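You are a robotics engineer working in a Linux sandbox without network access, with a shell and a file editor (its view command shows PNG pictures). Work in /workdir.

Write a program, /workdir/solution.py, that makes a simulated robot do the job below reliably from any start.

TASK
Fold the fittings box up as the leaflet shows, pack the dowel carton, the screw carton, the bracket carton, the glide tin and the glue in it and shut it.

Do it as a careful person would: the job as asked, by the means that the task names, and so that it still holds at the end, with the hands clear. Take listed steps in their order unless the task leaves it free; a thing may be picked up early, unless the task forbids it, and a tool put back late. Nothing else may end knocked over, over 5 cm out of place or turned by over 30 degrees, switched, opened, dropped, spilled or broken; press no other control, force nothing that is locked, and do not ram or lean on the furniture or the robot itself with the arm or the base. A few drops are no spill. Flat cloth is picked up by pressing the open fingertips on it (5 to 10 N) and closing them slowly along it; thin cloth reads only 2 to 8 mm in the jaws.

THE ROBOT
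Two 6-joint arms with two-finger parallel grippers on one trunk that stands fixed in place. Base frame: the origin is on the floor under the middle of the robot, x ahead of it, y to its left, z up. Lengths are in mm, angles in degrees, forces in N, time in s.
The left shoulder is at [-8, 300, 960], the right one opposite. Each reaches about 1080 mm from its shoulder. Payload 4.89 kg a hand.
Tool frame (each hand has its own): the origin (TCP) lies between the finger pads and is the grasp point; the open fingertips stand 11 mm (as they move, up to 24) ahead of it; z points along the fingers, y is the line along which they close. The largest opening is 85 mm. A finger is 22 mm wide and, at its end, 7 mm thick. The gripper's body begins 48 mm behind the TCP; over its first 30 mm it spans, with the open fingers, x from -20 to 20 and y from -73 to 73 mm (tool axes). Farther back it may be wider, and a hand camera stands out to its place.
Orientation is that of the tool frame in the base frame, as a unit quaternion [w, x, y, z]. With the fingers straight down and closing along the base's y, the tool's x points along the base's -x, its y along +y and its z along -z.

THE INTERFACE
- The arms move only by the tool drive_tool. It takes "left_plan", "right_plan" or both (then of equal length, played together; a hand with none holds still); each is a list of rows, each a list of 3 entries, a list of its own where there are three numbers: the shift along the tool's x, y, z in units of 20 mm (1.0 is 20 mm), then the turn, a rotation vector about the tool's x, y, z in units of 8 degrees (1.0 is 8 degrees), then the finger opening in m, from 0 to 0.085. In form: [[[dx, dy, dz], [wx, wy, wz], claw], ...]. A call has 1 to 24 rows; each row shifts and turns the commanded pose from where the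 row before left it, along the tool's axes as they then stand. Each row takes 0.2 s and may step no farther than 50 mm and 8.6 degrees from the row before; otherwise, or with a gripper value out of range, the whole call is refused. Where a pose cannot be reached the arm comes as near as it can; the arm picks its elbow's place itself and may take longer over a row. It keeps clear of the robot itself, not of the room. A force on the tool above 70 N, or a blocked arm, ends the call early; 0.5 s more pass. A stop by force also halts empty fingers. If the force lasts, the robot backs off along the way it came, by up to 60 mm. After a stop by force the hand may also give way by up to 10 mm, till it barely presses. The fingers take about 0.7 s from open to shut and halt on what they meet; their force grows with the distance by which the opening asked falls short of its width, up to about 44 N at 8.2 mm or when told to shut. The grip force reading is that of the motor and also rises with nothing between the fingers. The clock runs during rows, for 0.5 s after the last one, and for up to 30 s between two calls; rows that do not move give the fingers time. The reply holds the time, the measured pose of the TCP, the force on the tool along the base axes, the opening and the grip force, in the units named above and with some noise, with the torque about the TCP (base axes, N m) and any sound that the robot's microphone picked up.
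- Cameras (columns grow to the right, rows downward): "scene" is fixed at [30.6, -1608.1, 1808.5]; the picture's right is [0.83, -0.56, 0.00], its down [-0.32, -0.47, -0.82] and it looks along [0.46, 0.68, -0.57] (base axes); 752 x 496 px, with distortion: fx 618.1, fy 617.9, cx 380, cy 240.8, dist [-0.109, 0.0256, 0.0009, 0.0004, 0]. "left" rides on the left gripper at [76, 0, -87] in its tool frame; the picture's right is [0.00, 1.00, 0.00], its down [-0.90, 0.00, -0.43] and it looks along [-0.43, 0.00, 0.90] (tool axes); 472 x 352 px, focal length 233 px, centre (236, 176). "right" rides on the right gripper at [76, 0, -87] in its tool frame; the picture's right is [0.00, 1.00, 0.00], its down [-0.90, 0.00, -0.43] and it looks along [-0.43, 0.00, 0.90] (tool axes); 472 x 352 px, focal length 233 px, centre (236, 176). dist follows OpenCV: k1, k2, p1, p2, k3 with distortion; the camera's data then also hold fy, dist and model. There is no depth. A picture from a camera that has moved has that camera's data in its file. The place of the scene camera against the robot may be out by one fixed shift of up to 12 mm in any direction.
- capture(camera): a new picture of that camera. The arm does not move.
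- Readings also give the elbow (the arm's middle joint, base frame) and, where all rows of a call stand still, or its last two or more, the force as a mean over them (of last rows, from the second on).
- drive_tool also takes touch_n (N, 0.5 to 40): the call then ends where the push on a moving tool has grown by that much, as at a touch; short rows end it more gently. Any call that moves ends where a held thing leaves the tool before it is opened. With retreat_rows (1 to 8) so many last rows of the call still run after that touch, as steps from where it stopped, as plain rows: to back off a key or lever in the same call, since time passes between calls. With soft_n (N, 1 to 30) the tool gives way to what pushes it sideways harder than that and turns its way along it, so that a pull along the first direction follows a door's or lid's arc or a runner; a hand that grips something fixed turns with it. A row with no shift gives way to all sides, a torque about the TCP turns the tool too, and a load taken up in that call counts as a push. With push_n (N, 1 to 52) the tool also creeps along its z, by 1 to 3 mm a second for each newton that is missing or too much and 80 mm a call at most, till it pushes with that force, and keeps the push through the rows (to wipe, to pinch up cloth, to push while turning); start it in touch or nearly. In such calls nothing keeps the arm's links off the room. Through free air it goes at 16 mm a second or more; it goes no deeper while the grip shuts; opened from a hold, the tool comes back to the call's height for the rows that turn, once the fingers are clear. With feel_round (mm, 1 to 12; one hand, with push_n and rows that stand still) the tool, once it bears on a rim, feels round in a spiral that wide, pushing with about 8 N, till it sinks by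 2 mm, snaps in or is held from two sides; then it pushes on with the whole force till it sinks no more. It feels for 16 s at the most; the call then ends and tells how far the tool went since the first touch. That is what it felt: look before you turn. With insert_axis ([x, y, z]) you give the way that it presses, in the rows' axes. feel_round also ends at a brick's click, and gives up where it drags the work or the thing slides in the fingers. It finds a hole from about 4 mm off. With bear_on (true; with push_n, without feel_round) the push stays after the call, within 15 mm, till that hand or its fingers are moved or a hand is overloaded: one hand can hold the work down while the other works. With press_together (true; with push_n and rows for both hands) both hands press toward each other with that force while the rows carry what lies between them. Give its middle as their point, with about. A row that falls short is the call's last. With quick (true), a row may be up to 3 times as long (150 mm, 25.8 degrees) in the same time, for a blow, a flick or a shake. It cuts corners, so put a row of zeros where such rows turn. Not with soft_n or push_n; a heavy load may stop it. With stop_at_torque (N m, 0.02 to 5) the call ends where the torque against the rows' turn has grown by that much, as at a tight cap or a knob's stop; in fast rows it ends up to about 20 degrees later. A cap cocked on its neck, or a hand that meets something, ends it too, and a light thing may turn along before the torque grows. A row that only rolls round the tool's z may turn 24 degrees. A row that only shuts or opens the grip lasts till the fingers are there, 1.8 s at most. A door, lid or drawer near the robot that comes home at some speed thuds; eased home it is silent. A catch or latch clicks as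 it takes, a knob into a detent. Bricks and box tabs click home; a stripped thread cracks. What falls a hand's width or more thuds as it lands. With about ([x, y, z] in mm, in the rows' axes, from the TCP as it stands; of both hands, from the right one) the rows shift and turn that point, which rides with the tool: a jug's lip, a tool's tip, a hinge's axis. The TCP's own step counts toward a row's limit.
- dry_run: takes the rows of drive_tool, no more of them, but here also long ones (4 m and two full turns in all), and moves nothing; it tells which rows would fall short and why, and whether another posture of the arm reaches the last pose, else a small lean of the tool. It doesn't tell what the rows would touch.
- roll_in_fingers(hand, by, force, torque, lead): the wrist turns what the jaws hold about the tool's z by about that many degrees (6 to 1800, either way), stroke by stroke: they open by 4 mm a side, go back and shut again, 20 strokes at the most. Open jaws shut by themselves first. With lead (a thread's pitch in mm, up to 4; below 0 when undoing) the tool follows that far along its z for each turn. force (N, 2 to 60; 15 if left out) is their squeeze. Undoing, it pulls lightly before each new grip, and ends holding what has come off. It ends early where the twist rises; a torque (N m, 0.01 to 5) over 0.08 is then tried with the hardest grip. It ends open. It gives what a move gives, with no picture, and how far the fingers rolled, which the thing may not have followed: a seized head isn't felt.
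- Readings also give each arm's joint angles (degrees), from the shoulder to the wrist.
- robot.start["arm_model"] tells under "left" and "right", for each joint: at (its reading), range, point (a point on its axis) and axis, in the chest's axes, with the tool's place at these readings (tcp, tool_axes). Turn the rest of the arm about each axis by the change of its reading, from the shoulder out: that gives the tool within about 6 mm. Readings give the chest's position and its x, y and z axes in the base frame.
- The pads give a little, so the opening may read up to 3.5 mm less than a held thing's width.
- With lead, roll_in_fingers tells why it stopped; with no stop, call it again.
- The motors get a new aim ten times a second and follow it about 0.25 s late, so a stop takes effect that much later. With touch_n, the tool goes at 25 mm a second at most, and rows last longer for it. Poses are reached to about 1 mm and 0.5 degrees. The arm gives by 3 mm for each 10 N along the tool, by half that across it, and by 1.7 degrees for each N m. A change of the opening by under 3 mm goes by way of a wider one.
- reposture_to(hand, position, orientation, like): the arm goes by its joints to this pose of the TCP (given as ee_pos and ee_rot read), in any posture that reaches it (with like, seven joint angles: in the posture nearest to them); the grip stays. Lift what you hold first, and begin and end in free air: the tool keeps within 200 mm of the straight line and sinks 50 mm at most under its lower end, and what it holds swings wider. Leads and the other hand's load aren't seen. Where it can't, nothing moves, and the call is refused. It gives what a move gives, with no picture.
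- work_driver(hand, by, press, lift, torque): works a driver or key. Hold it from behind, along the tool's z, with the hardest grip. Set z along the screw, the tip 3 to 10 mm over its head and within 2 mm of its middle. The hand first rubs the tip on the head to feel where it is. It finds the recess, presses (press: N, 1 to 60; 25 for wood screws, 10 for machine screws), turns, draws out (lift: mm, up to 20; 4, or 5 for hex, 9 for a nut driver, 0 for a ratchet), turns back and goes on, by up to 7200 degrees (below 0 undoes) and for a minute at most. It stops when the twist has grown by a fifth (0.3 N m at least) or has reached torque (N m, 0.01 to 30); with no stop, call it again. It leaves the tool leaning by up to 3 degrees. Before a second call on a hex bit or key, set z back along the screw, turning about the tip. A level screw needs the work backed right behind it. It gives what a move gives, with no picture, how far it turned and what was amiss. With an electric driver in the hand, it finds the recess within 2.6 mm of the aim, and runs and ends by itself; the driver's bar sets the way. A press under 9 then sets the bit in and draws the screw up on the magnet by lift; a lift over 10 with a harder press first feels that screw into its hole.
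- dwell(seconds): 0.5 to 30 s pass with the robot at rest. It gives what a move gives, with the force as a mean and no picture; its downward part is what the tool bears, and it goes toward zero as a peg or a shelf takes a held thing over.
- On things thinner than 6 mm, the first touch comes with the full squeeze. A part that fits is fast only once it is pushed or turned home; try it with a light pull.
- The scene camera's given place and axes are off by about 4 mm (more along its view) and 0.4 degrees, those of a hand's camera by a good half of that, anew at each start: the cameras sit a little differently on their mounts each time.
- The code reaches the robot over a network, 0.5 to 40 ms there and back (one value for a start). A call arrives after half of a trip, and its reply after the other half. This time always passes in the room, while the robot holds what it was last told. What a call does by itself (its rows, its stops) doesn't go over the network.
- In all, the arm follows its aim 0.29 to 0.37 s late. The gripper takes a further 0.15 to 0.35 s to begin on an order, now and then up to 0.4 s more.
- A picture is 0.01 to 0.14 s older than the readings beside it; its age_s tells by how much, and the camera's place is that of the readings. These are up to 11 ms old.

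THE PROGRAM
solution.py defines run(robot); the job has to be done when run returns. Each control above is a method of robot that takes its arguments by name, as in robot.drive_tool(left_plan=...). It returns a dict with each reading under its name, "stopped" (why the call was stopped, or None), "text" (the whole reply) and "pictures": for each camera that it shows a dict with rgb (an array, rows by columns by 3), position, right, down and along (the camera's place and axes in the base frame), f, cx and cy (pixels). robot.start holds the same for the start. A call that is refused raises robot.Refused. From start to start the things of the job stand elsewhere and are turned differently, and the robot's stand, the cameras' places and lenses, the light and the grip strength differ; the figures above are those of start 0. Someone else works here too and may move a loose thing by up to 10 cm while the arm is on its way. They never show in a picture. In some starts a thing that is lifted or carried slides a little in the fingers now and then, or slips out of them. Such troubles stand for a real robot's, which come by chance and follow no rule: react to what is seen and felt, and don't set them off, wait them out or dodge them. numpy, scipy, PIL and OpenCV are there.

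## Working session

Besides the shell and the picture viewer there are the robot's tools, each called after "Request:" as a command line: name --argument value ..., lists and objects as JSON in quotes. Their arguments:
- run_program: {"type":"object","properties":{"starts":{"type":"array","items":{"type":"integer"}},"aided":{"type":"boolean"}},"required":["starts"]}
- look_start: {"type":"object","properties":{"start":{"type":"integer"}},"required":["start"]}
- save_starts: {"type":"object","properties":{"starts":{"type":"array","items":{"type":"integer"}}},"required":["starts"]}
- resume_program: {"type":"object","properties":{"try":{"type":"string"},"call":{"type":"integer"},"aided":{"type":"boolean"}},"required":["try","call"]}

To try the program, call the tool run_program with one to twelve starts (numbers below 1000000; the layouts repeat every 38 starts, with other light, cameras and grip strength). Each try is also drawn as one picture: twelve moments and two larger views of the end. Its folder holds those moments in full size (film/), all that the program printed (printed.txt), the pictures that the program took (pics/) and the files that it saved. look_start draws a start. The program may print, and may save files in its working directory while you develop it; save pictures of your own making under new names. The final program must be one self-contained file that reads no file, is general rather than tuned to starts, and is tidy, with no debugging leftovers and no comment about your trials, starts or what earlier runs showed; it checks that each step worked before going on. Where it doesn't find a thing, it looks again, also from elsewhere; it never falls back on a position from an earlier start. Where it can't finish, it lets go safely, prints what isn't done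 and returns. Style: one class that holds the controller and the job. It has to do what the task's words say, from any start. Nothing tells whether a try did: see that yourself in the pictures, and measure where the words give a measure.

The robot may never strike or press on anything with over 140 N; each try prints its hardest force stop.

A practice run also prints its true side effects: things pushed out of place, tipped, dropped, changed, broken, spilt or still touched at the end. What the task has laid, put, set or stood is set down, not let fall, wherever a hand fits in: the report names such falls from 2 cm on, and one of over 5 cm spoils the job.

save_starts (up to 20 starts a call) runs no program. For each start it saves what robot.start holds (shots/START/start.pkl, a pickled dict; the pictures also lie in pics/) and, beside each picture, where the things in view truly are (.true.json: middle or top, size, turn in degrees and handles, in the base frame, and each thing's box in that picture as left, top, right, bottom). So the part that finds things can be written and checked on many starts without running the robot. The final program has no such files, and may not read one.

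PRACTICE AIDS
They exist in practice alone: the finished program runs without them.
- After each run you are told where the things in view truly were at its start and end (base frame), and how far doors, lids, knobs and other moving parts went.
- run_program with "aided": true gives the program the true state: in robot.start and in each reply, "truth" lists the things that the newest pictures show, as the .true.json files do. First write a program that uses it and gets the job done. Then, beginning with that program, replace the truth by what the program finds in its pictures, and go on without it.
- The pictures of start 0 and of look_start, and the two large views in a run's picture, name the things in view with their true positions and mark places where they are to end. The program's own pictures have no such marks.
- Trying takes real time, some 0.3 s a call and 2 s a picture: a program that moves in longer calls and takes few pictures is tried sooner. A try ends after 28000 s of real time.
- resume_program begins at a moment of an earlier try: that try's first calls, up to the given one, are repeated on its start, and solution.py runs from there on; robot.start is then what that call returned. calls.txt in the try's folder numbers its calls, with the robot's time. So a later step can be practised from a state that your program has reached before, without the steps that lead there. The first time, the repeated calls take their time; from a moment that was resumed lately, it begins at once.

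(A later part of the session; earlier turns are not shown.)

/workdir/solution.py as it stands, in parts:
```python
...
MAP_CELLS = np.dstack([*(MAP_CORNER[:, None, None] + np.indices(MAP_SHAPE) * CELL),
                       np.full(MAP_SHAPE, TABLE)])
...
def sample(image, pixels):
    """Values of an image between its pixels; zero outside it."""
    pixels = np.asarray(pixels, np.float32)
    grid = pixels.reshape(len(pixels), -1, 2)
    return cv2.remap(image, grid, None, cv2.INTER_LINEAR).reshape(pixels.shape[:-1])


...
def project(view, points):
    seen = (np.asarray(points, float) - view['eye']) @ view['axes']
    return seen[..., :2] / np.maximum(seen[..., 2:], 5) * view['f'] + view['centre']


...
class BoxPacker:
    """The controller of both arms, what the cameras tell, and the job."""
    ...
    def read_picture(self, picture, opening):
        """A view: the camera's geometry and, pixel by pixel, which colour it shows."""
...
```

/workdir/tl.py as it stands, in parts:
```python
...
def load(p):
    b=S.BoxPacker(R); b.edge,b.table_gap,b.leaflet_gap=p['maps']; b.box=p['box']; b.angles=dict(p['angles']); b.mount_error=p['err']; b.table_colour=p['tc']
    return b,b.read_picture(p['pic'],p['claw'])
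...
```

```bash
cd /workdir; cat src/p2_vision.py
```

```text
    # ---------------------------------------------------------------- pictures

    def look(self):
        """A view from the camera on the right hand."""
        picture = self.robot.capture(camera='right')['pictures']['right']
        return self.read_picture(picture, self.claw['right'])

    def read_picture(self, picture, opening):
        """A view: the camera's geometry and, pixel by pixel, which colour it shows."""
        rgb = cv2.GaussianBlur(picture['rgb'].astype(np.float32), (0, 0), 0.6) + 4
        log = np.log(rgb)
        chroma = log[..., ::2] - log[..., 1:2]
        row, column = np.indices(rgb.shape[:2])
        aside = np.abs(column - picture['cx']) - 1.85 * opening / 2
        below = row - (196 + opening / 7)
        fingers = ((below >= 0) & (aside >= -12 - below / 8)
                   & (aside <= np.maximum(40 + below / 2, 2 * below - 2)))
        clear = (rgb.max(2) > 24) & (row < 335) & ~fingers
        table, light = self.colour_of_table(chroma[clear], log[..., 1][clear])
        chroma -= table
        distance = np.array([np.hypot(chroma[..., 0] - a, chroma[..., 1] - b)
                             for a, b in COLOURS.values()])
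        nearest = distance.argmin(0)
        view = {name: ((nearest == k) & clear).astype(np.float32) for k, name in enumerate(COLOURS)}
        view['white'] *= log[..., 1] > light + 0.15
        view.update(clear=clear.astype(np.float32), pixels=np.dstack([column, row]),
                    flutes=cv2.morphologyEx(log[..., 0], cv2.MORPH_BLACKHAT, np.ones((5, 5))) * clear,
                    warmth=(rgb[..., 0] / np.exp(table[0]) - rgb[..., 2] / np.exp(table[1])),
                    f=picture['f'], centre=np.array([picture['cx'], picture['cy']]),
                    given=(np.array(picture['position'], float), np.column_stack(
                        [picture['right'], picture['down'], picture['along']])))
        view.update(self.mounted(view, self.mount_error))
        if 'back wall' in self.angles:
            # In the warm light inside the box the blue carton takes on the table's colour.
            inside = self.in_tray(backproject(view, view['pixels'], 25))
            view['blue'] += view['table'] * inside
        return view

    def colour_of_table(self, chroma, light):
        """The colour and brightness of the table top, the bluest large surface in view."""
        if self.table_colour is None:
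            counts, reds, blues = np.histogram2d(*chroma.T, bins=100, range=[(-1.5, 1.5)] * 2)
            counts = cv2.GaussianBlur(counts, (0, 0), 1)
            peaks = np.argwhere((counts == cv2.dilate(counts, np.ones((5, 5))))
                                & (counts > 0.06 * counts.max()))
            red, blue = max(peaks, key=lambda peak: peak[1] - peak[0])
            self.table_colour = np.array([reds[red], blues[blue]]) + 0.015
        colour = self.table_colour
        for _ in range(3):
            near = np.linalg.norm(chroma - colour, axis=1) < 0.08
            if near.sum() < 500:
                return colour, np.median(light) - 0.25
            colour = chroma[near].mean(0)
        return colour, np.median(light[near])

    @staticmethod
    def mounted(view, error):
        """The place and axes of a view's camera with a shift and a turn on its mount."""
        eye, axes = view['given']
        return {**view, 'eye': eye + axes @ error[:3], 'axes': axes @ spin(error[3:])}

    # ---------------------------------------------------------------- the table

    def map_table(self, views):
        """Find the table's edges and how far each spot on it is from them and the leaflet."""
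        blue, card, white = (sum(sample(view[colour], project(view, MAP_CELLS)) for view in views)
                             for colour in ('table', 'card', 'white'))
        blue = cv2.morphologyEx((blue > 0.5).astype(np.uint8), cv2.MORPH_OPEN, np.ones((5, 5)))
        rows = longest_run(blue.sum(1) > 25)
        columns = longest_run((blue | (card > 0.5))[rows[0]:rows[0] + 60].sum(0) > 30)
        if np.ptp(rows) < 60 or np.ptp(columns) < 180:
            raise Trouble('the table is not in view')
        self.edge = MAP_CORNER[0] + CELL * rows[0]
        top = np.zeros(MAP_SHAPE, np.uint8)
        top[rows[0]:-1, columns[0]:columns[-1] + 1] = 1
        white = ((white > 0.5) & (top > 0) & (blue == 0)
                 & (MAP_CELLS[..., 0] > self.edge + 300)).astype(np.uint8)
        white = cv2.morphologyEx(white, cv2.MORPH_CLOSE, np.ones((3, 3)))
        _, labels, sizes, _ = cv2.connectedComponentsWithStats(white)
        leaflet = (sizes[labels, cv2.CC_STAT_AREA] > 8000 / CELL ** 2) & (labels > 0)
        leaflet = np.maximum.accumulate(leaflet, axis=0)
        self.leaflet_gap = distance_from(leaflet) - distance_from(~leaflet)
        self.table_gap = distance_from(top == 0)

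    @staticmethod
    def read_map(grid, points):
        index = ((np.asarray(points)[..., :2] - MAP_CORNER) / CELL).round().astype(int)
        index = np.clip(index, 0, np.array(MAP_SHAPE) - 1)
        return grid[index[..., 0], index[..., 1]]

    # ---------------------------------------------------------------- the box

    @staticmethod
    def silhouette(view, pose, angles, zoom=1):
        frames = panel_frames(angles)
        image = np.zeros(np.array(view['card'].shape) * zoom, np.uint8)
        for name, panel in PANELS.items():
            turn, shift = frames[name]
            corners = placed(prism(panel[3], CARD) @ turn.T + shift, pose)
            if ((corners - view['eye']) @ view['axes'][:, 2]).min() > 5:
                paint(image, (project(view, corners) + 0.5) * zoom - 0.5)
        return image

    def overlap(self, views, pose, angles):
        """How many more card pixels than table pixels the box would cover."""
        for view in views:
            if 'votes' not in view:
                over_table = self.read_map(self.table_gap, backproject(view, view['pixels'], 0)) > 12
                view['votes'] = (view['card'] - view['table']) * over_table
        return sum(float((view['votes'] * self.silhouette(view, pose, angles)).sum()) for view in views)

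    def search_blank(self, views):
        """The pose of the flat blank, wherever it lies, to a few millimetres."""
        card, seen = (sum(sample(view[layer], project(view, MAP_CELLS)) for view in views)
                      for layer in ('card', 'clear'))
        likeness = (2 * card - seen) / np.maximum(seen, 1) * (self.leaflet_gap > 0)
        found = []
        for yaw in range(0, 360, 3):
            shape = np.zeros((161, 161), np.uint8)
            for panel in PANELS.values():
                paint(shape, placed(prism(panel[3], 0), (0, 0, yaw))[:, 1::-1] / CELL + 80)
            score = cv2.filter2D(likeness, -1, (shape / shape.sum()).astype(np.float32),
                                 borderType=cv2.BORDER_CONSTANT)
            index = np.unravel_index(score.argmax(), score.shape)
            found.append((score.max(), *MAP_CELLS[index][:2], yaw))
        score, *pose = max(found)
        return np.array(pose) if score > 0.6 else None

    def outline_matches(self, view, pose, angles, reach):
        """Points of the box's outline, and where card gives way to table near each of them."""
        frames, zoom = panel_frames(angles), 3
        covered = self.silhouette(view, pose, angles, zoom).astype(np.float32)
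        offsets = np.arange(-reach - 4, reach + 4.1, 0.5)
        matches = []
        for name, panel in PANELS.items():
            points, ways = along_outline(panel[3], 7)
            points = np.vstack([np.c_[points, np.full(len(points), z)] for z in (0, 0, CARD, CARD)])
            ways = np.vstack([np.c_[ways, np.zeros(len(ways))] * s for s in (1, -1, 1, -1)])
            turn, shift = frames[name]
            pixels, ahead = (project(view, placed(p @ turn.T + shift, pose))
                             for p in (points, points + ways))
            length = np.linalg.norm(ahead - pixels, axis=1, keepdims=True)
            normals = (ahead - pixels)[:, ::-1] * [1, -1] / np.maximum(length, 1e-9)
            keep = (sample(view['clear'], pixels) > 0.9) & (length[:, 0] > 0.15)
            for out in (0.7, 3):
                keep &= sample(covered, (pixels + out * normals + 0.5) * zoom - 0.5) < 0.5
            if not keep.any():
                continue
            points, pixels, normals = points[keep], pixels[keep], normals[keep]
            line = pixels[:, None] + offsets[:, None] * normals[:, None]
            warmth = sample(view['warmth'], line)
            drop = (warmth[:, 6:-10] - warmth[:, 10:-6]) * (
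                (sample(view['card'], line)[:, 2:-14] > 0.5)
                & (sample(view['table'], line)[:, 15:-1] > 0.5))
            at = (drop / (1 + (offsets[8:-8] / reach) ** 2)).argmax(1)
            rows = np.flatnonzero(drop[np.arange(len(at)), at] > 3)
            window = at[rows, None] + np.arange(2, 15)
            slope = np.maximum(-np.diff(warmth[rows[:, None], window]), 0) ** 2
            offset = (slope * (offsets[window[:, :-1]] + 0.25)).sum(1) / slope.sum(1)
            matches.append((name, points[rows], normals[rows],
                            pixels[rows] + offset[:, None] * normals[rows]))
        return matches

    def fit_box(self, views, pose, angles, reaches=(10, 5, 3), slack=3.0, calibrate=False):
        """Fit the box's pose and raised panels, and if asked the camera's mount, to the views.

        Gives the pose, the angles and how many outline points agree with them.
        """
        raised = [name for name, angle in angles.items() if angle]
        first = np.r_[pose, [angles[name] for name in raised], np.zeros(6 * calibrate)]
        spread = np.r_[12, 12, 5, np.full(len(raised), slack), ([3] * 3 + [0.3] * 3) * calibrate]

        def unpack(values):
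            mount = values[-6:] if calibrate else self.mount_error
            return (values[:3], dict(zip(raised, values[3:])),
                    [self.mounted(view, mount) for view in views], mount)

        def misses(values):
            place, bends, optics, _ = unpack(values)
            frames, errors = panel_frames(bends), [np.zeros(0)]
            for lens, found in zip(optics, matches):
                if found:
                    points = np.vstack([p @ frames[n][0].T + frames[n][1] for n, p, _, _ in found])
                    normals, targets = (np.vstack([match[k] for match in found]) for k in (2, 3))
                    errors.append(((project(lens, placed(points, place)) - targets) * normals).sum(1))
            return np.concatenate(errors)

        def costs(values):
            soft = reach / 4
            return np.r_[soft * np.arcsinh(misses(values) / soft), (values - first) / spread]

        values = first
        for reach in reaches:
            place, bends, optics, _ = unpack(values)
            matches = [self.outline_matches(lens, place, bends, reach) for lens in optics]
            values = least_squares(costs, values, x_scale=spread, max_nfev=12, ftol=1e-4).x
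        place, bends, _, self.mount_error = unpack(values)
        return place, bends, int((np.abs(misses(values)) < 1.2).sum())

    def locate(self, views, slack=3.0, shapes=({},)):
        """Bring the box's pose up to date, and its angles, if it may have one of several shapes."""
        def fit(start, angles):
            pose, top = climb(lambda pose: self.overlap(views, pose, angles)
                              - 12 * np.linalg.norm((pose - start) * (1, 1, 3)), start, (32, 32, 10), 3)
            return top, pose, angles

        shapes = [{**self.angles, **shape} for shape in shapes]
        fits = [fit(self.box, angles) for angles in shapes]
        card = sum(np.maximum(view['votes'], 0).sum() for view in views)
        if max(top for top, _, _ in fits) < 0.85 * card:
            starts = self.box + (np.indices((7, 7, 3)).reshape(3, -1).T - (3, 3, 1)) * (55, 55, 22)
            for angles in shapes:
                ranked = sorted(starts, key=lambda start: -self.overlap(views, start, angles))
                fits += [fit(start, angles) for start in ranked[:3]]
        top, rough, angles = max(fits, key=lambda fit: fit[0])
        pose, _, agreeing = self.fit_box(views, rough, angles, slack=slack)
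        if agreeing < 20 or top < 0.5 * card:
            return False
        self.angles = angles
        self.note_box(pose)
        return True

    def note_box(self, pose):
        """Take note of a new pose of the box; what lies in it goes along."""
        for item in self.items.values():
            if item['floor']:
                spot = placed(self.in_box(np.r_[item['pose'][:2], TABLE]), pose)
                item['pose'] = np.r_[spot[:2], item['pose'][2] + pose[2] - self.box[2]]
        self.box = np.array(pose, float)

    def inspect(self, x, y, height=300, heading=0, slack=3.0, shapes=({},)):
        """Look down on a point of the box and locate it; again from another side if need be."""
        views = []
        for turn, more in ((heading, 0), (90 - heading, 40)):
            position = placed((x, y, height + more), self.box) - 10 * level(turn)
            self.travel('right', (position, pitched(turn, 0), 0), height + more)
            views.append(self.look())
            if self.locate(views, slack, shapes):
                return views
        raise Trouble('the box is not to be seen')

    def calibrate(self):
        """Learn how the camera sits on its mount from views of the flat blank."""
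        views = []
        for x, y, height, heading in ((-40, 80, 260, 0), (20, 40, 200, 90), (-60, -60, 130, 0), (20, 90, 200, -90)):
            self.travel('right', (placed((x, y, height), self.box), pitched(heading, 0), 0))
            views.append(self.look())
        self.locate(views)
        self.box, _, agreeing = self.fit_box(views, self.box, {}, calibrate=True)
        if agreeing < 200:
            raise Trouble('the blank is not to be seen')

    def measure_angle(self, views, name, least=0, most=105):
        """The angle of a crease as the views show it; the expected one where they can't tell."""
        rim = along_outline(PANELS[name][3], 2)[0]
        rim = np.c_[rim, np.full(len(rim), CARD / 2)]
        heights = rim @ panel_frames({**self.angles, name: 60})[name][0][2]
        rim = rim[heights > heights.max() - 9]
        flutes = [np.minimum(cv2.dilate(view['flutes'], np.ones((3, 3))), 0.4) for view in views]

        def score(angle):
            angles = {**self.angles, name: angle}
            turn, shift = panel_frames(angles)[name]
            points = placed(rim @ turn.T + shift, self.box)
            cut_edge = sum(sample(dark, project(view, points)).sum() for dark, view in zip(flutes, views))
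            return self.overlap(views, self.box, angles) + 25 * cut_edge - 1.5 * abs(angle - self.angles[name])

        return max(np.arange(least, most + 1, 3.0), key=score)

    # ---------------------------------------------------------------- the fittings

    @staticmethod
    def item_parts(name, size):
        """The convex parts of an item that lies with this length, width and height."""
        length, width, height = size
        if name == 'glide tin':
            disc = [(cos(a), sin(a)) for a in range(0, 360, 20)]
            if width == length:
                return [prism(np.array(disc) * length / 2, height)]
            return [np.array([(x * length / 2, y, (z + 1) * height / 2)
                              for x, z in disc for y in (-width / 2, width / 2)])]
        body = prism(mirrored([(length / 2, -width / 2), (length / 2, width / 2)]), height)
        if name != 'glue':
            return [body]
        middle = UP * height / 2
        body = np.vstack([body - np.sign(body - middle) * 4 * (1 - axis) for axis in np.eye(3)])
        return [body, np.array([middle + (length / 2 + x, r * cos(a), r * sin(a))
                                for x, r in ((0, 7), (NOZZLE, 2)) for a in range(0, 360, 60)])]

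    def fit_item(self, view, name, spot, floor):
        """The pose and size of an item near a spot that best explain the view, or None."""
        colour, (length, width, height), _ = ITEMS[name]
        around = project(view, placed(prism(mirrored([(70, -70), (70, 70)]), 45), (*spot[:2], 0)))
        low = np.clip(around.min(0), 0, np.array(view['card'].shape[::-1]) - 8).astype(int)
        high = np.maximum(around.max(0).astype(int), low + 8)
        layers = {layer: view[layer][low[1]:high[1], low[0]:high[0]] for layer in (*COLOURS, 'clear')}
        own, square = layers[colour], np.ones((5, 5))
        inside = cv2.morphologyEx(own + layers['white'] * (name != 'glide tin'), cv2.MORPH_CLOSE, square)
        outside = cv2.morphologyEx(layers['card'], cv2.MORPH_OPEN, square) + sum(
            layers[other] for other in COLOURS if other not in (colour, 'card', 'white'))
        likeness = cv2.GaussianBlur(inside - outside * (1 - inside), (0, 0), 1.2)
        likeness, own, clear = (cv2.resize(layer, None, fx=2, fy=2)
                                for layer in (likeness, own, layers['clear']))

        def cover(pose):
            image = np.zeros(own.shape, np.uint8)
            for part in parts:
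                paint(image, (project(view, placed(part + UP * floor, pose)) - low) * 2 + 0.5)
            return image

        def score(pose):
            return cv2.sumElems(likeness * cover(pose))[0]

        fits = []
        for size, trust in (((length, width, height), 1.0), ((length, height, width), 0.92)):
            parts = self.item_parts(name, size)
            turns = range(0, 360 if name == 'glue' else 180 if size[0] != size[1] else 1, 30)
            rough = max((climb(score, (*spot[:2], yaw), (6, 6, 10), 1) for yaw in turns),
                        key=lambda fit: fit[1])
            pose, top = climb(score, rough[0], (3, 3, 5))
            image = cover(pose)
            area = max(image.sum(), 1)
            whole = image[[0, -1]].sum() + image[:, [0, -1]].sum() == 0
            seen = whole and (clear * image).sum() > 0.85 * area and (own * image).sum() > 0.03 * area
            fits.append((top * trust, seen, {'pose': pose, 'size': size, 'floor': floor, 'match': top / area}))
        _, seen, fit = max(fits, key=lambda fit: fit[0])
        return fit if seen and fit['match'] > 0.55 else None

    def spots(self, view, colours):
        """Where on the table the view shows patches of these colours, the largest first."""
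        found = []
        for colour in colours:
            patches = cv2.morphologyEx(view[colour].astype(np.uint8), cv2.MORPH_CLOSE, np.ones((5, 5)))
            _, _, stats, middles = cv2.connectedComponentsWithStats(patches)
            for pixels, middle in zip(stats[1:, cv2.CC_STAT_AREA], middles[1:]):
                spot = backproject(view, middle, 18)
                area = pixels * ((spot - view['eye']) @ view['axes'][:, 2] / view['f']) ** 2
                if (pixels > 5 and 50 < area < 9000 and self.read_map(self.table_gap, spot) > 0
                        and self.read_map(self.leaflet_gap, spot) > -30):
                    found.append((area, spot))
        return [spot for _, spot in sorted(found, key=lambda entry: -entry[0])]

    def find_item(self, view, name):
        """The item, if this view shows it from near by, on the table or in the box."""
        fits = [self.fit_item(view, name, spot, CARD * self.in_tray(spot))
                for spot in self.spots(view, [ITEMS[name][0]])[:3]
                if np.linalg.norm(spot - view['eye']) < 340]
        return max(filter(None, fits), key=lambda fit: fit['match'], default=None)

    def beyond_walls(self, points):
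        """How far points on the table lie outside the box's walls, once these are up."""
        offsets = (np.asarray(points)[..., :2] - self.box[:2]) @ self.box_axes()[:2, :2]
        return (np.abs(offsets - (0, 3)) - (101, 90)).max(-1) + 1000 * ('back wall' not in self.angles)

    def in_tray(self, points):
        return self.beyond_walls(points) < 0
```

```bash
cd /workdir; cat src/p4_items.py; cat pm.py
```

```text
    # ---------------------------------------------------------------- finding the fittings

    def overview(self, y):
        heading = (y + 450) / 28
        self.travel('right', (np.array([650, y, 1100.0]), pitched(heading, 10), 0), 300)
        return self.look()

    def peer(self, spot):
        """A near view of a spot on the table."""
        out = spot[:2] - ARM_FOOT['right']
        axes = pitched(bearing(out), np.clip((np.linalg.norm(out) - 875) / 5, 0, 32))
        if self.beyond_walls(spot) < 160:
            axes = pitched(90, 0)
        position = np.r_[spot[:2], TABLE + 15] - axes[:, 2] * 125
        self.travel('right', (position, axes, 85), 120)
        return self.look()

    def hunt(self, names, views):
        """Look closely at each patch of colour in the views till these items are found."""
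        visited = []
        for colours in ([ITEMS[name][0] for name in names], ['white']):
            for spot in [spot for view in views for spot in self.spots(view, colours)]:
                missing = [name for name in names if name not in self.items]
                known = visited + [item['pose'] for item in self.items.values()]
                if (not missing or np.linalg.norm(spot[:2] - ARM_FOOT['right']) > 1120
                        or any(np.linalg.norm(spot[:2] - other[:2]) < 42 for other in known)):
                    continue
                visited.append(spot)
                view = self.peer(spot)
                for name in missing:
                    self.note_item(view, name)

    def note_item(self, view, name):
        item = self.find_item(view, name)
        if item:
            self.items[name] = item
        return bool(item)

    def find_missing(self):
        """Look all over the table, from several places, for items whose place isn't known."""
        for y in (-850, -500, -150, -680, -320, None):
            missing = [name for name in ITEMS if name not in self.items]
            if not missing:
                return
            if y is None:
                raise Trouble('not found: ' + ', '.join(missing))
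            self.hunt(missing, [self.overview(y)])

    def survey(self):
        """Find the table, the leaflet, the blank and the five items."""
        self.rest('left')
        views = [self.overview(y) for y in (-850, -500, -150)]
        for more in ((), (-980, -680, -320, 0)):
            views += [self.overview(y) for y in more]
            try:
                self.map_table(views)
            except Trouble:
                continue
            self.box = self.search_blank(views)
            if self.box is not None and self.locate(views):
                break
        else:
            raise Trouble('the flat box was not found on the table')
        self.hunt(list(ITEMS), views[::-1])
        self.find_missing()

    # ---------------------------------------------------------------- moving the fittings

    def footprint(self, name):
        """The middle, the way of the long side and the half sizes of what an item covers."""
        item, nozzle = self.items[name], NOZZLE * (name == 'glue')
        way = level(item['pose'][2])[:2]
        return item['pose'][:2] + way * nozzle / 2, way, np.array(item['size'][:2]) / 2 + (nozzle / 2, 0)

    def clearance(self, points, but):
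        """How far each point on the table is from the nearest item but one."""
        gaps = [np.full(len(points), 500.0)]
        for name in self.items.keys() - {but}:
            middle, way, half = self.footprint(name)
            offset = (np.asarray(points)[:, :2] - middle) @ np.array([way, (-way[1], way[0])]).T
            gaps.append(np.linalg.norm(np.maximum(np.abs(offset) - half, 0), axis=1))
        return np.min(gaps, 0)

    def choose_grasp(self, name, least_pitch):
        """The grasp that is within reach, leaves the fingers most room and leans least, if any."""
        item = self.items[name]
        (length, width, _), centre = item['size'], item['pose'][:2]
        out = bearing(centre - ARM_FOOT['right'])
        if length == width:
            ways = [(turn, 0, width, 0) for turn in range(0, 180, 15)]
        else:
            ways = [(0, skew, width, 1.5 * abs(skew)) for skew in (0, 12, -12, 24, -24)]
            ways += [(90, 0, length, 45)] * ('carton' in name)
        grasps = []
        for turn, skew, span, cost in ways:
            heading = out + wrap(item['pose'][2] + turn + skew - out, 180)
            if self.beyond_walls(centre) < 90:
                heading = self.box[2] + wrap(heading - self.box[2], 180)
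            ahead, aside = level(heading), level(heading + 90)
            for pitch in range(least_pitch, 39, 2):
                axes = pitched(heading, pitch)
                back = 8 * (pitch > 24 and length != width)
                tip = np.r_[centre, TABLE + item['floor'] + 6 + 11 * sin(pitch)] + ahead * (9 * sin(pitch) - back)
                position = tip - axes[:, 2] * tip_length(span)
                if spare_reach('right', position, axes[:, 2]) > 3:
                    break
            else:
                continue
            for play in (26, 16, 10):
                opening = min(85, span + play + 0.4 * abs(skew))
                fingers = np.array([tip + ahead * x + aside * s * (opening / 2 + y) for s in (1, -1)
                                    for x in (11, 0, -11 - 25 * sin(pitch)) for y in (2, 12)])
                room = min(self.clearance(fingers, name).min(), self.read_map(self.leaflet_gap, fingers).min())
                if pitch > 22:
                    room = min(room, self.clearance([position - ahead * 110], name)[0] - 30)
                knuckles = [tip + ahead * x + aside * s * (opening / 2 + 27) for s in (1, -1) for x in (14, -14)]
                walls = (self.beyond_walls(knuckles) * np.sign(self.beyond_walls(centre))).min()
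                if walls < -4:
                    continue
                room = min(room, walls + 3)
                grasps.append({'cost': cost + pitch + (26 - play) + 12 * max(0, 5 - room) + abs(heading - out) / 30,
                               'position': position, 'axes': axes, 'opening': opening, 'span': span,
                               'heading': heading, 'pitch': pitch, 'across': span == width and not skew})
        return min(grasps, key=lambda grasp: grasp['cost'], default=None)

    def draw_out(self, name):
        """Slide an item from a wall of the box, or nearer, with the fingertips on its top."""
        item = self.items[name]
        top = np.r_[item['pose'][:2], TABLE + item['floor'] + item['size'][2]]
        heading = bearing(top[:2] - ARM_FOOT['right'])
        way = -80 * level(heading)
        by_box = self.beyond_walls(top) < 90
        if by_box:
            heading, way = self.box[2], np.r_[self.box[:2] - top[:2], 0]
            way = unit(way) * min(45, np.linalg.norm(way)) * (1 if self.in_tray(top) else -1)
        for pitch in range(0, 46, 3):
            axes = pitched(heading, pitch)
            position = top + UP * 11 * sin(pitch) - axes[:, 2] * tip_length(0)
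            if spare_reach('right', position, axes[:, 2]) > 6:
                break
        self.travel('right', (position + 30 * UP, axes, 0), 110)
        self.move('right', [(position - 8 * UP,)], touch_n=3)
        self.shift('right', way, step=8)
        self.lift_off('right')
        item['pose'] += way
        if by_box:
            self.inspect(-20, -10, 300, 90)

    def pick(self, name, least_pitch):
        """Find an item, look again from just above it and grip it. Gives the grasp."""
        for _ in range(7):
            self.note_item(self.peer(self.items.pop(name)['pose']), name)
            self.find_missing()
            grasp = self.choose_grasp(name, least_pitch)
            if not grasp:
                self.draw_out(name)
                continue
            above = 70 if self.beyond_walls(grasp['position']) < 90 else 42
            self.travel('right', (grasp['position'] - grasp['axes'][:, 2] * above, grasp['axes'], 85), 80)
            before = self.items[name]['pose']
            self.note_item(self.look(), name)
            if np.linalg.norm((self.items[name]['pose'] - before)[:2]) > 12:
                continue
            again = self.choose_grasp(name, least_pitch)
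            if again and abs(again['heading'] - grasp['heading']) < 40:
                grasp = again
            position, axes = grasp['position'], grasp['axes']
            self.move('right', [(position - axes[:, 2] * (above - 8), axes, grasp['opening'])] * 3)
            if not self.move('right', [(position,)], touch_n=6):
                self.grip('right', 0)
                if abs(self.width('right') - grasp['span']) < 4.5:
                    self.holding = self.width('right')
                    return grasp
                self.grip('right', grasp['opening'])
            self.shift('right', -axes[:, 2] * above)
        raise Trouble(f'the {name} could not be picked up')

    def held_at(self, name, grasp, spot, heading, height):
        """The target that holds the gripped item over a spot, its underside at a height."""
        item, turn = self.items[name], spin(UP * (heading - grasp['heading']))
        offset = grasp['position'] - np.r_[self.footprint(name)[0], TABLE + item['floor']]
        return np.r_[spot[:2], TABLE + height] + turn @ offset, turn @ grasp['axes']

    def low_way(self, name, grasp, goal, heading, start=None):
        """Targets that take a gripped item to over a goal, low but clear of the things between."""
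        start, routes = self.footprint(name)[0] if start is None else start, []
        corners = [np.array([self.edge + x, start[1] + part * (goal[1] - start[1])])
                   for x in (60, 125, 190, 255) for part in (0, 0.3, 0.6, 1)]
        for corner in [(start + goal) / 2] + corners:
            legs = [np.linspace(a, b, int(np.linalg.norm(b - a) / 40) + 2)[1:] for a, b in ((start, corner), (corner, goal))]
            points = np.vstack([start, *legs])
            crowded = np.convolve(self.clearance(points, name) < 42, np.ones(3), 'same') > 0
            gaps = self.beyond_walls(points)
            heights = SAG + np.where(gaps < 85, 56, np.where(crowded, 30, 6))
            turns = grasp['heading'] + (heading - grasp['heading']) * np.linspace(0, 1, len(points))
            way = [self.held_at(name, grasp, *stage) for stage in zip(points, turns, heights)]
            cost = (heights.sum() / 10 + 20 * ((gaps < 85) & (points[:, 0] < self.box[0] - 70)).sum()
                    + np.maximum(80 - self.read_map(self.leaflet_gap, points), 0).sum()
                    + 10 * sum(max(0, 1 - spare_reach('right', p, axes[:, 2])) for p, axes in way))
            routes.append((cost, way))
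        return min(routes, key=lambda route: route[0])[1]

    def carry(self, name, way):
        """Move a gripped item; if it slips, note where to look for it."""
        start = self.aim['right'][0]
        try:
            self.go('right', way)
        except Slipped:
            here = self.pose('right')[0]
            self.items[name]['pose'] = here + (start - here) * min(1, 70 / np.linalg.norm(start - here + 1e-6))
            self.shift('right', 60 * UP)
            raise

    def set_down(self, grasp, target):
        """Lower the item till it is borne, and let go. False, still holding, if borne too high."""
        self.move('right', [(target[0] - 5 * UP, target[1])], touch_n=3)
        if self.pose('right')[0][2] > target[0][2] + SAG:
            return False
        self.holding = None
        self.move('right', [(self.aim['right'][0] + 0.5 * UP, None, min(85, grasp['span'] + 9))] * 3)
        return True

    def put(self, name, grasp, spot, heading, start=None):
        """Take a gripped item to a spot on the table and leave it there."""
        self.carry(name, self.low_way(name, grasp, spot, heading, start))
        target = self.held_at(name, grasp, spot, heading, 0)
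        if not self.set_down(grasp, target):
            raise Trouble(f'there is no room to set the {name} down')
        self.shift('right', -target[1][:, 2] * 45)
        self.note_moved(name, spot, heading - grasp['heading'], 0.0)

    def note_moved(self, name, spot, turned, floor):
        item = self.items[name]
        offset = spin(UP * turned)[:2, :2] @ (item['pose'][:2] - self.footprint(name)[0])
        item.update(pose=np.r_[spot + offset, item['pose'][2] + turned], floor=floor)

    def free_spot(self, name, near):
        """A spot within easy reach where an item can be set down to be gripped anew."""
        cells = MAP_CELLS[::2, ::2, :2].reshape(-1, 2)
        good = ((np.linalg.norm(cells - ARM_FOOT['right'], axis=1) < 870) & (self.clearance(cells, name) > 62)
                & (self.read_map(self.table_gap, cells) > 55) & (self.read_map(self.leaflet_gap, cells) > 90))
        if self.angles:
            good &= cells[:, 1] < self.box[1] - 230
        if not good.any():
            raise Trouble(f'there is no room to set the {name} down')
        return cells[good][np.linalg.norm(cells[good] - near[:2], axis=1).argmin()]

    def fetch(self, name, least_pitch, deliver):
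        """Grip an item across its width and deliver it; pick it up again if it slips."""
        for _ in range(12):
            try:
                grasp = self.pick(name, least_pitch)
                if grasp['pitch'] > max(20, least_pitch) or not grasp['across']:
                    spot = self.free_spot(name, grasp['position'])
                    self.put(name, grasp, spot, bearing(spot - ARM_FOOT['right']))
                elif deliver(grasp):
                    return
            except Slipped:
                print(f'The {name} slipped; picking it up again.')
        raise Trouble(f'the {name} could not be moved')

    def clear_table(self):
        """Put the items aside, since they lie where the box has to be folded."""
        def distance(name):
            return np.linalg.norm(self.footprint(name)[0] - spot)

        def effort(name):
            return (self.choose_grasp(name, 0) or {'cost': 500})['cost'] + distance(name) / 20

        def deliver(grasp):
            self.put(name, grasp, spot, bearing(out))
            return True

        self.find_missing()
        waiting = list(ITEMS)
        for spot in self.parking_spots():
            name, out = min(waiting, key=distance), spot - ARM_FOOT['right']
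            if distance(name) > 20:
                name = name if distance(name) < 75 else min(waiting, key=effort)
                self.fetch(name, int(np.clip((np.linalg.norm(out) - 895) / 4, 0, 24)), deliver)
            waiting.remove(name)

    def place_for(self, name):
        """The place in the box, as near to an item's own as may be, that has room for it."""
        long, wide = self.footprint(name)[2]
        needs = np.array([(x * (long + 2), y * (wide + 2), 0) for x in np.linspace(-1, 1, 5) for y in (-1, 0, 1)]
                         + [(x, y * (wide + 15), 0) for x in (-11, 11) for y in (-1, 1)])
        own = np.r_[ITEMS[name][2], 0]
        places = [own] + [np.array([x, y, 0]) for x in np.linspace(long - 88, 88 - long, 23) for y in range(-29, 44, 4)]
        return placed(min(places, key=lambda place: np.linalg.norm(place - own) + 60 * (
            self.clearance(placed(place + needs, self.box), name) < 1).sum()), self.box)[:2]

    def pack_item(self, name):
        """Carry an item low up to the box, over the wall and down into its place."""
        def deliver(grasp):
            spot, heading = self.place_for(name), self.box[2]
            target = self.held_at(name, grasp, spot, heading, CARD)
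            self.carry(name, self.low_way(name, grasp, spot, heading) + [(target[0] + (SAG + 12) * UP,)])
            if not self.set_down(grasp, target):
                self.put(name, grasp, self.free_spot(name, spot), heading, spot)
                self.inspect(-20, -10, 300, 90)
                return False
            self.shift('right', 70 * UP)
            self.inspect(-20, -10, 300, 90)
            self.note_moved(name, spot, heading - grasp['heading'], CARD * self.in_tray(spot))
            view = self.peer(spot)
            top = placed(prism(mirrored([(8, -8), (8, 8)]), 22)[4:], self.items[name]['pose'])
            there = self.note_item(view, name) or sample(view['card'], project(view, top)).mean() < 0.5
            return there and self.lies_well(name)

        self.fetch(name, 0, deliver)

    def lies_well(self, name):
        """Whether an item lies in the box, clear of where the wings and the flap go."""
        middle, way, half = self.footprint(name)
        corners = [self.in_box(np.r_[middle + a * half[0] * way + b * half[1] * np.array([-way[1], way[0]]), 0])
                   for a in (1, -1) for b in (1, -1)]
        if name == 'glide tin':
            corners = [self.in_box(np.r_[middle, 0]) + s * half[0] * np.array([1, 1, 0]) for s in (1, -1)]
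        low, high = np.min(corners, 0), np.max(corners, 0)
        return low[0] > -94 and high[0] < 94 and low[1] > -70 and high[1] < 84

    def pack(self):
        self.find_missing()
        for name in sorted(ITEMS, key=lambda name: -self.items[name]['pose'][1]):
            if not self.lies_well(name):
                self.pack_item(name)
                self.turn_tray()
import pickle,cv2,numpy as np,sys
ims=[]
for a in sys.argv[1:]:
    run,n=a.split(':')
    for p in pickle.load(open(f'/workdir/runs/{run}/pics.pkl','rb')):
        if p['n']==int(n): ims.append(p['pic']['rgb'][...,::-1])
while len(ims)%3: ims.append(ims[0]*0)
cv2.imwrite('/workdir/v/a.png',np.vstack([np.hstack(ims[i:i+3]) for i in range(0,len(ims),3)]))
```

```bash
cd /workdir; head -60 runs/067_start31/log.txt | cut -c1-170
```

```text
===== 0 find the box and the fittings call 0
1 3s rest/go  L tcp[ 570.6  229.5 1030.9] | 793 -421 182  
2 6s overview/go  R tcp[ 648.7 -849.  1099.5] | 793 -421 182  
3 LOOK right survey overview
4 10s overview/go  R tcp[ 651.2 -501.4 1101.4] | 793 -421 182  
5 LOOK right survey overview
6 14s overview/go  R tcp[ 650.9 -150.4 1100.2] | 793 -421 182  
7 LOOK right survey overview
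   = map_table 645.0
   = fit_box n=524 
   = locate True [ 792.3 -423.7  181.6] err[-0.7 -2.7 -0.4]
8 19s peer/go  R[ -84.4 -253.6  127.1] F[-0.7  0.1 -0.6] w85.3 | 793 -421 182  
9 LOOK right hunt peer
   = find_item bracket carton [ 893.1 -170.8   87.5] (50, 44, 28) m0.90 err[ 1.1 -1.8  0.5]
   = find_item dowel carton none
   = find_item glide tin none
   = find_item screw carton none
   = find_item glue none
10 26s peer/go  R[-82.8 585.2 113.8] F[ 0.9  0.3 -0.9] w85.3 | 793 -421 182  
11 28s peer/go  R[-81.5 585.6 113.5] F[-0.3 -0.4 -0.5] w85.3 | 793 -421 182  
12 LOOK right hunt peer
   = find_item dowel carton none
   = find_item glide tin none
   = find_item screw carton none
   = find_item glue none
13 30s peer/go  R[-43.9 596.2 112.2] F[ 0.2 -0.5 -0.6] w85.3 | 793 -421 182  
14 LOOK right hunt peer
   = find_item dowel carton none
   = find_item glide tin none
   = find_item screw carton none
   = find_item glue none
15 33s peer/go  R[122.7 632.7 129.5] F[ 0.6 -0.4  0.1] w85.3 | 793 -421 182  
16 LOOK right hunt peer
   = find_item dowel carton none
   = find_item glide tin none
   = find_item screw carton none
   = find_item glue none
17 36s peer/go  R[ 65.5 620.8 123.6] F[-0.1 -0.6 -0.2] w85.3 | 793 -421 182  
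18 LOOK right hunt peer
   = find_item dowel carton none
   = find_item glide tin none
   = find_item screw carton none
   = find_item glue none
19 38s peer/go  R[  9.4 611.5 117.3] F[ 0.   0.3 -1.1] w85.3 | 793 -421 182  
20 LOOK right hunt peer
   = find_item dowel carton none
   = find_item glide tin none
   = find_item screw carton none
   = find_item glue none
21 44s peer/go  R[ -79.4 -186.   123.9] F[-1.1 -0.2  0.1] w85.3 | 793 -421 182  
22 45s peer/go  R[ -79.4 -185.9  123.9] F[0.6 0.4 0.6] w85.3 | 793 -421 182  
23 LOOK right hunt peer
   = find_item dowel carton none
   = find_item glide tin none
   = find_item screw carton none
   = find_item glue none
24 49s peer/go  R[121.8 289.3 128.2] F[0.1 0.9 0.6] w85.3 | 793 -421 182  
25 LOOK right hunt peer
   = find_item dowel carton none
   = find_item glide tin none
```

```bash
cd /workdir; python3 pm.py 067_start31:3 067_start31:5 067_start31:7 067_start31:9 067_start31:12 067_start31:16 067_start22:3 067_start22:5 067_start22:7; grep -n "LOOK" runs/067_start22/log.txt | head -5
```

```text
4:3 LOOK right survey overview
6:5 LOOK right survey overview
8:7 LOOK right survey overview
13:9 LOOK right hunt peer
20:11 LOOK right hunt peer
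```

View /workdir/v/a.png

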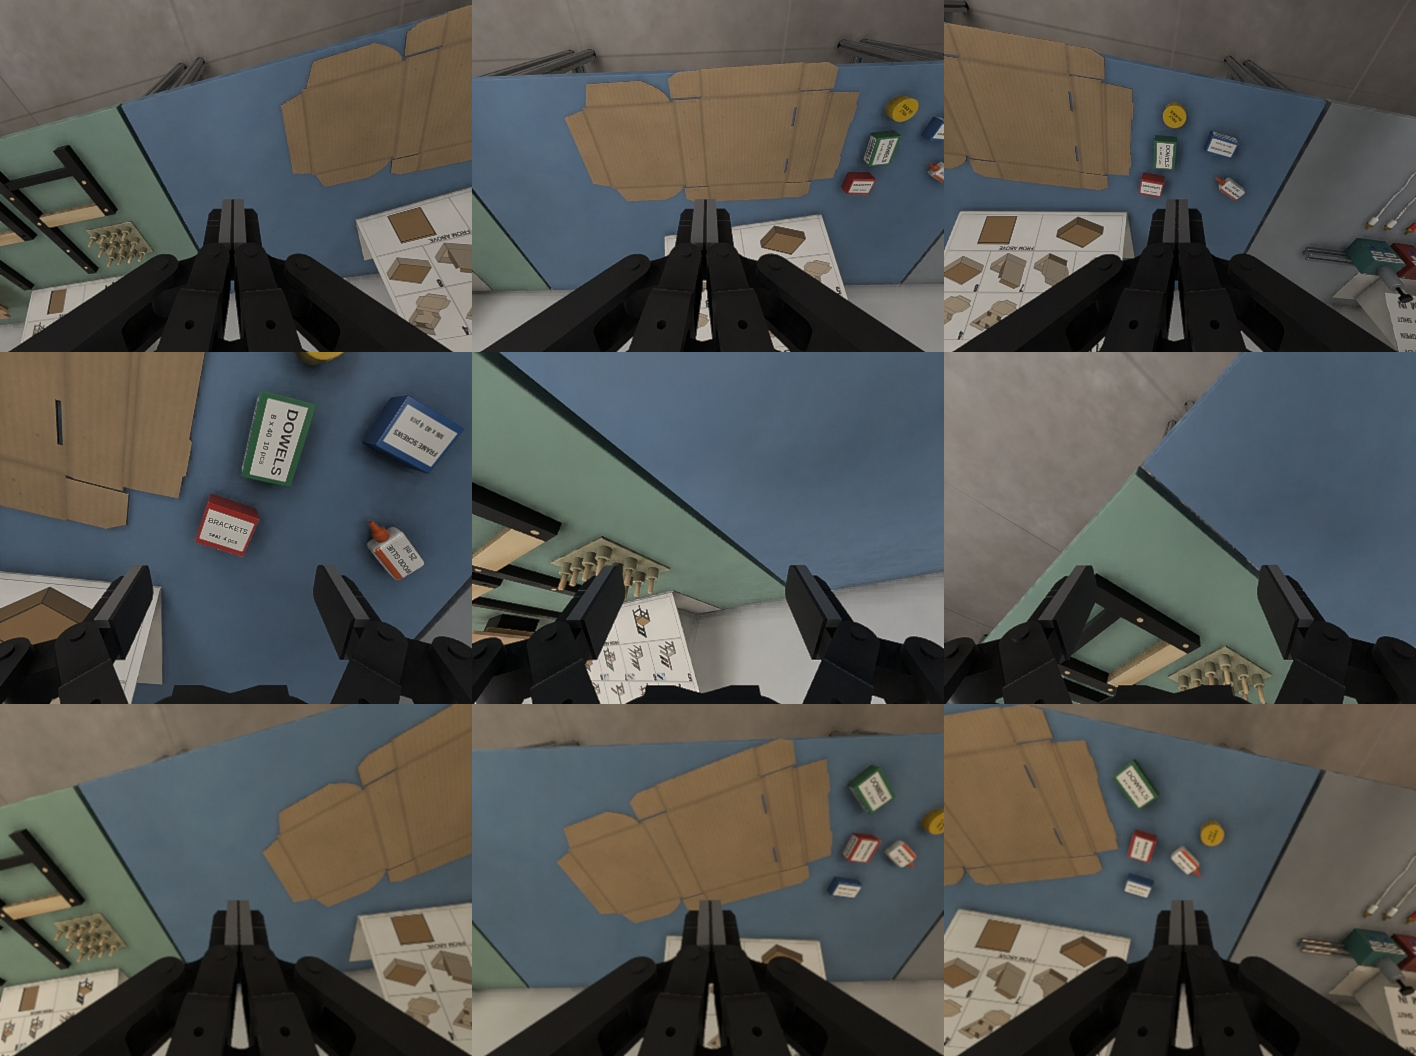

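```bash
cd /workdir; cat > tm.py <<'E'
import pickle,sys,cv2,numpy as np
from solution import *
ims=[]
for run in sys.argv[1:]:
    P=pickle.load(open(f'/workdir/runs/{run}/pics.pkl','rb'))
    e,tg,lg=P[3]['maps']
    b=BoxPacker.__new__(BoxPacker); b.table_colour=None; b.mount_error=np.zeros(6); b.angles={}
    views=[b.read_picture(p['pic'],p['claw']) for p in P[:3]]
    blue, card, white = (sum(sample(view[colour], project(view, MAP_CELLS)) for view in views) for colour in ('table', 'card', 'white'))
    im=np.dstack([blue>.5,white>.5,card>.5]).astype(np.uint8)*200
    im2=np.dstack([tg>0,lg<0,lg<-1e9]).astype(np.uint8)*200
    ims.append(np.hstack([im,im2]))
    print(run,e,np.flatnonzero((tg>0).any(0))[[0,-1]]*5-1400)
cv2.imwrite('v/a.png',cv2.resize(np.vstack(ims),None,fx=2,fy=2,interpolation=0))
E
python3 tm.py 067_start31 067_start22 067_start14
```

```text
067_start31 645.0 [-1075  -165]
067_start22 595.0 [-1125  -220]
067_start14 600.0 [-1120    85]
```

View /workdir/v/a.png

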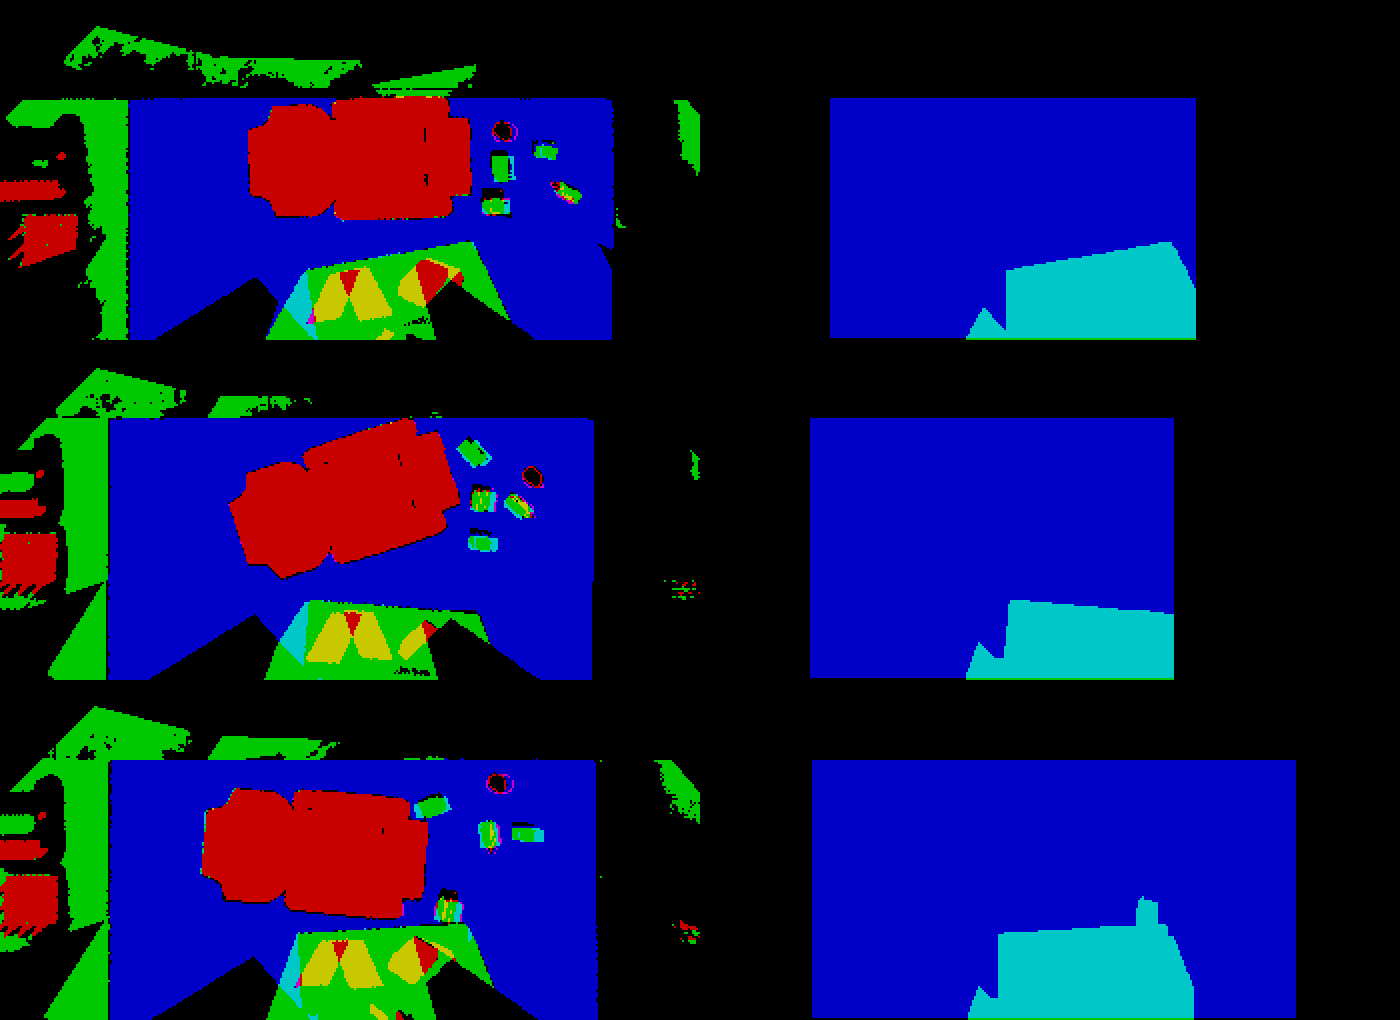

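```bash
cd /workdir; grep -n "glide\|=====\|put\|set_down" runs/067_start14/log.txt | cut -c1-175 | sed -n 1,62p
```

```text
1:===== 0 find the box and the fittings call 0
16:   = find_item glide tin [ 653.7 -162.5    7.5] (43, 43, 22) m0.87 err[ 0.7  1.5 14.5]
31:===== 1 put the fittings aside call 15
44:24 51s put/set_down  R[129.6 540.9   6.6] F[ 0.2 -0.1  0.5] w43.5 | 831 -537 175  TOUCH
45:25 53s put/set_down  R[129.7 540.9   9.5] F[-0.3 -0.2  0.2] w53.1 | 831 -537 175  
46:26 54s deliver/put  R[129.4 539.7  55.1] F[ 0.4  1.2 -0.3] w53.1 | 831 -537 175  
59:37 78s put/set_down  R[-40.8 474.4   9.5] F[-0.2 -0.2  0.4] w43.2 | 831 -537 175  TOUCH
60:38 79s put/set_down  R[-40.4 474.1  11. ] F[-0.3  0.4 -0.5] w53.1 | 831 -537 175  
61:39 80s deliver/put  R[-30.1 465.5  53.4] F[-0.6 -0.3  0. ] w53.1 | 831 -537 175  
74:50 104s put/set_down  R[ 61. 468.   5.] F[0.1 0.1 0.2] w33.8 | 831 -537 175  TOUCH
75:51 106s put/set_down  R[ 61.6 468.8   7.3] F[-0.8  0.3  0.1] w42.7 | 831 -537 175  
76:52 107s deliver/put  R[ 61.5 469.8  50.3] F[ 0.3  0.  -0.9] w42.7 | 831 -537 175  
80:   = find_item glide tin [ 653.5 -162.3   14.4] (43, 43, 22) m0.87 err[ 0.5  1.7 21.4]
83:   = find_item glide tin [ 653.2 -162.4  -12.5] (43, 43, 22) m0.90 err[ 0.2  1.6 -5.5]
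89:63 130s put/set_down  R[135.2 453.3  32.3] F[ 0.8 -0.   2. ] w42.6 | 831 -537 175  TOUCH
97:===== 1 put the fittings aside call 70
102:   = find_item glide tin none
108:   = find_item glide tin none
111:   = find_item glide tin [ 645.5 -960.3   40.6] (43, 22, 43) m0.60 err[ 1.5 -0.3 -7.4]
114:   = find_item glide tin none
120:   = find_item glide tin [ 647.2 -962.7   43.1] (43, 22, 43) m0.61 err[ 3.2 -2.7 -4.9]
123:   = find_item glide tin none
129:   = find_item glide tin none
134:   = find_item glide tin none
137:   = find_item glide tin [ 645.7 -960.3   41.9] (43, 22, 43) m0.66 err[ 1.7 -0.3 -6.1]
140:   = find_item glide tin none
146:   = find_item glide tin [ 647.3 -962.6   42.5] (43, 22, 43) m0.61 err[ 3.3 -2.6 -5.5]
149:   = find_item glide tin none
155:   = find_item glide tin none
160:   = find_item glide tin none
163:   = find_item glide tin [ 645.5 -959.9   41.9] (43, 22, 43) m0.63 err[ 1.5  0.1 -6.1]
166:   = find_item glide tin none
172:   = find_item glide tin [ 647.2 -962.3   41.9] (43, 22, 43) m0.62 err[ 3.2 -2.3 -6.1]
175:   = find_item glide tin none
181:   = find_item glide tin [ 647.8 -963.1   38.8] (43, 22, 43) m0.56 err[ 3.8 -3.1 -9.2]
184:   = find_item glide tin none
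194:===== 1 put the fittings aside call 144
207:153 299s put/set_down  R[144.5 363.9   6.1] F[ 0.1 -0.2  0.9] w40.4 | 831 -537 175  TOUCH
208:154 300s put/set_down  R[145.4 363.6   7.3] F[-0.3 -0.5  0.5] w49.0 | 831 -537 175  
209:155 301s deliver/put  R[144.9 364.8  51.4] F[-0.5  0.8 -0.1] w49.0 | 831 -537 175  
210:===== 2 bring the blank before both hands call 155
272:===== 3 measure the blank call 202
285:===== 4 raise the sides call 210
338:===== 5 turn the back ears in call 258
362:===== 6 turn the front ears in call 277
388:===== 7 raise and lock the front wall call 298
436:===== 8 crease the flap and the wings call 343
521:===== 9 raise the back wall call 418
551:===== 10 turn the box call 444
564:===== 11 pack the fittings call 454
577:465 994s deliver/set_down  R[-55.2  39.5   8.3] F[0.4 0.  0.3] w40.0 | 724 -71 90 Ls90 Lfe90 Rbe91 Lbe89 fw90 wt82 iw97 bw38 Lw59 TOUCH
578:466 995s deliver/set_down  R[-55.3  39.3   8.7] F[-0.7  0.7  1. ] w49.3 | 724 -71 90 Ls90 Lfe90 Rbe91 Lbe89 fw90 wt82 iw97 bw38 Lw59 
590:   = find_item glide tin none
595:   = find_item glide tin none
598:   = find_item glide tin [ 644.9 -961.4   41.9] (43, 22, 43) m0.69 err[ 0.9 -1.4 -6.1]
601:   = find_item glide tin none
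607:   = find_item glide tin none
612:   = find_item glide tin none
615:   = find_item glide tin [ 645.4 -961.1   41.9] (43, 22, 43) m0.69 err[ 1.4 -1.1 -6.1]
618:   = find_item glide tin none
624:   = find_item glide tin none
629:   = find_item glide tin none
```

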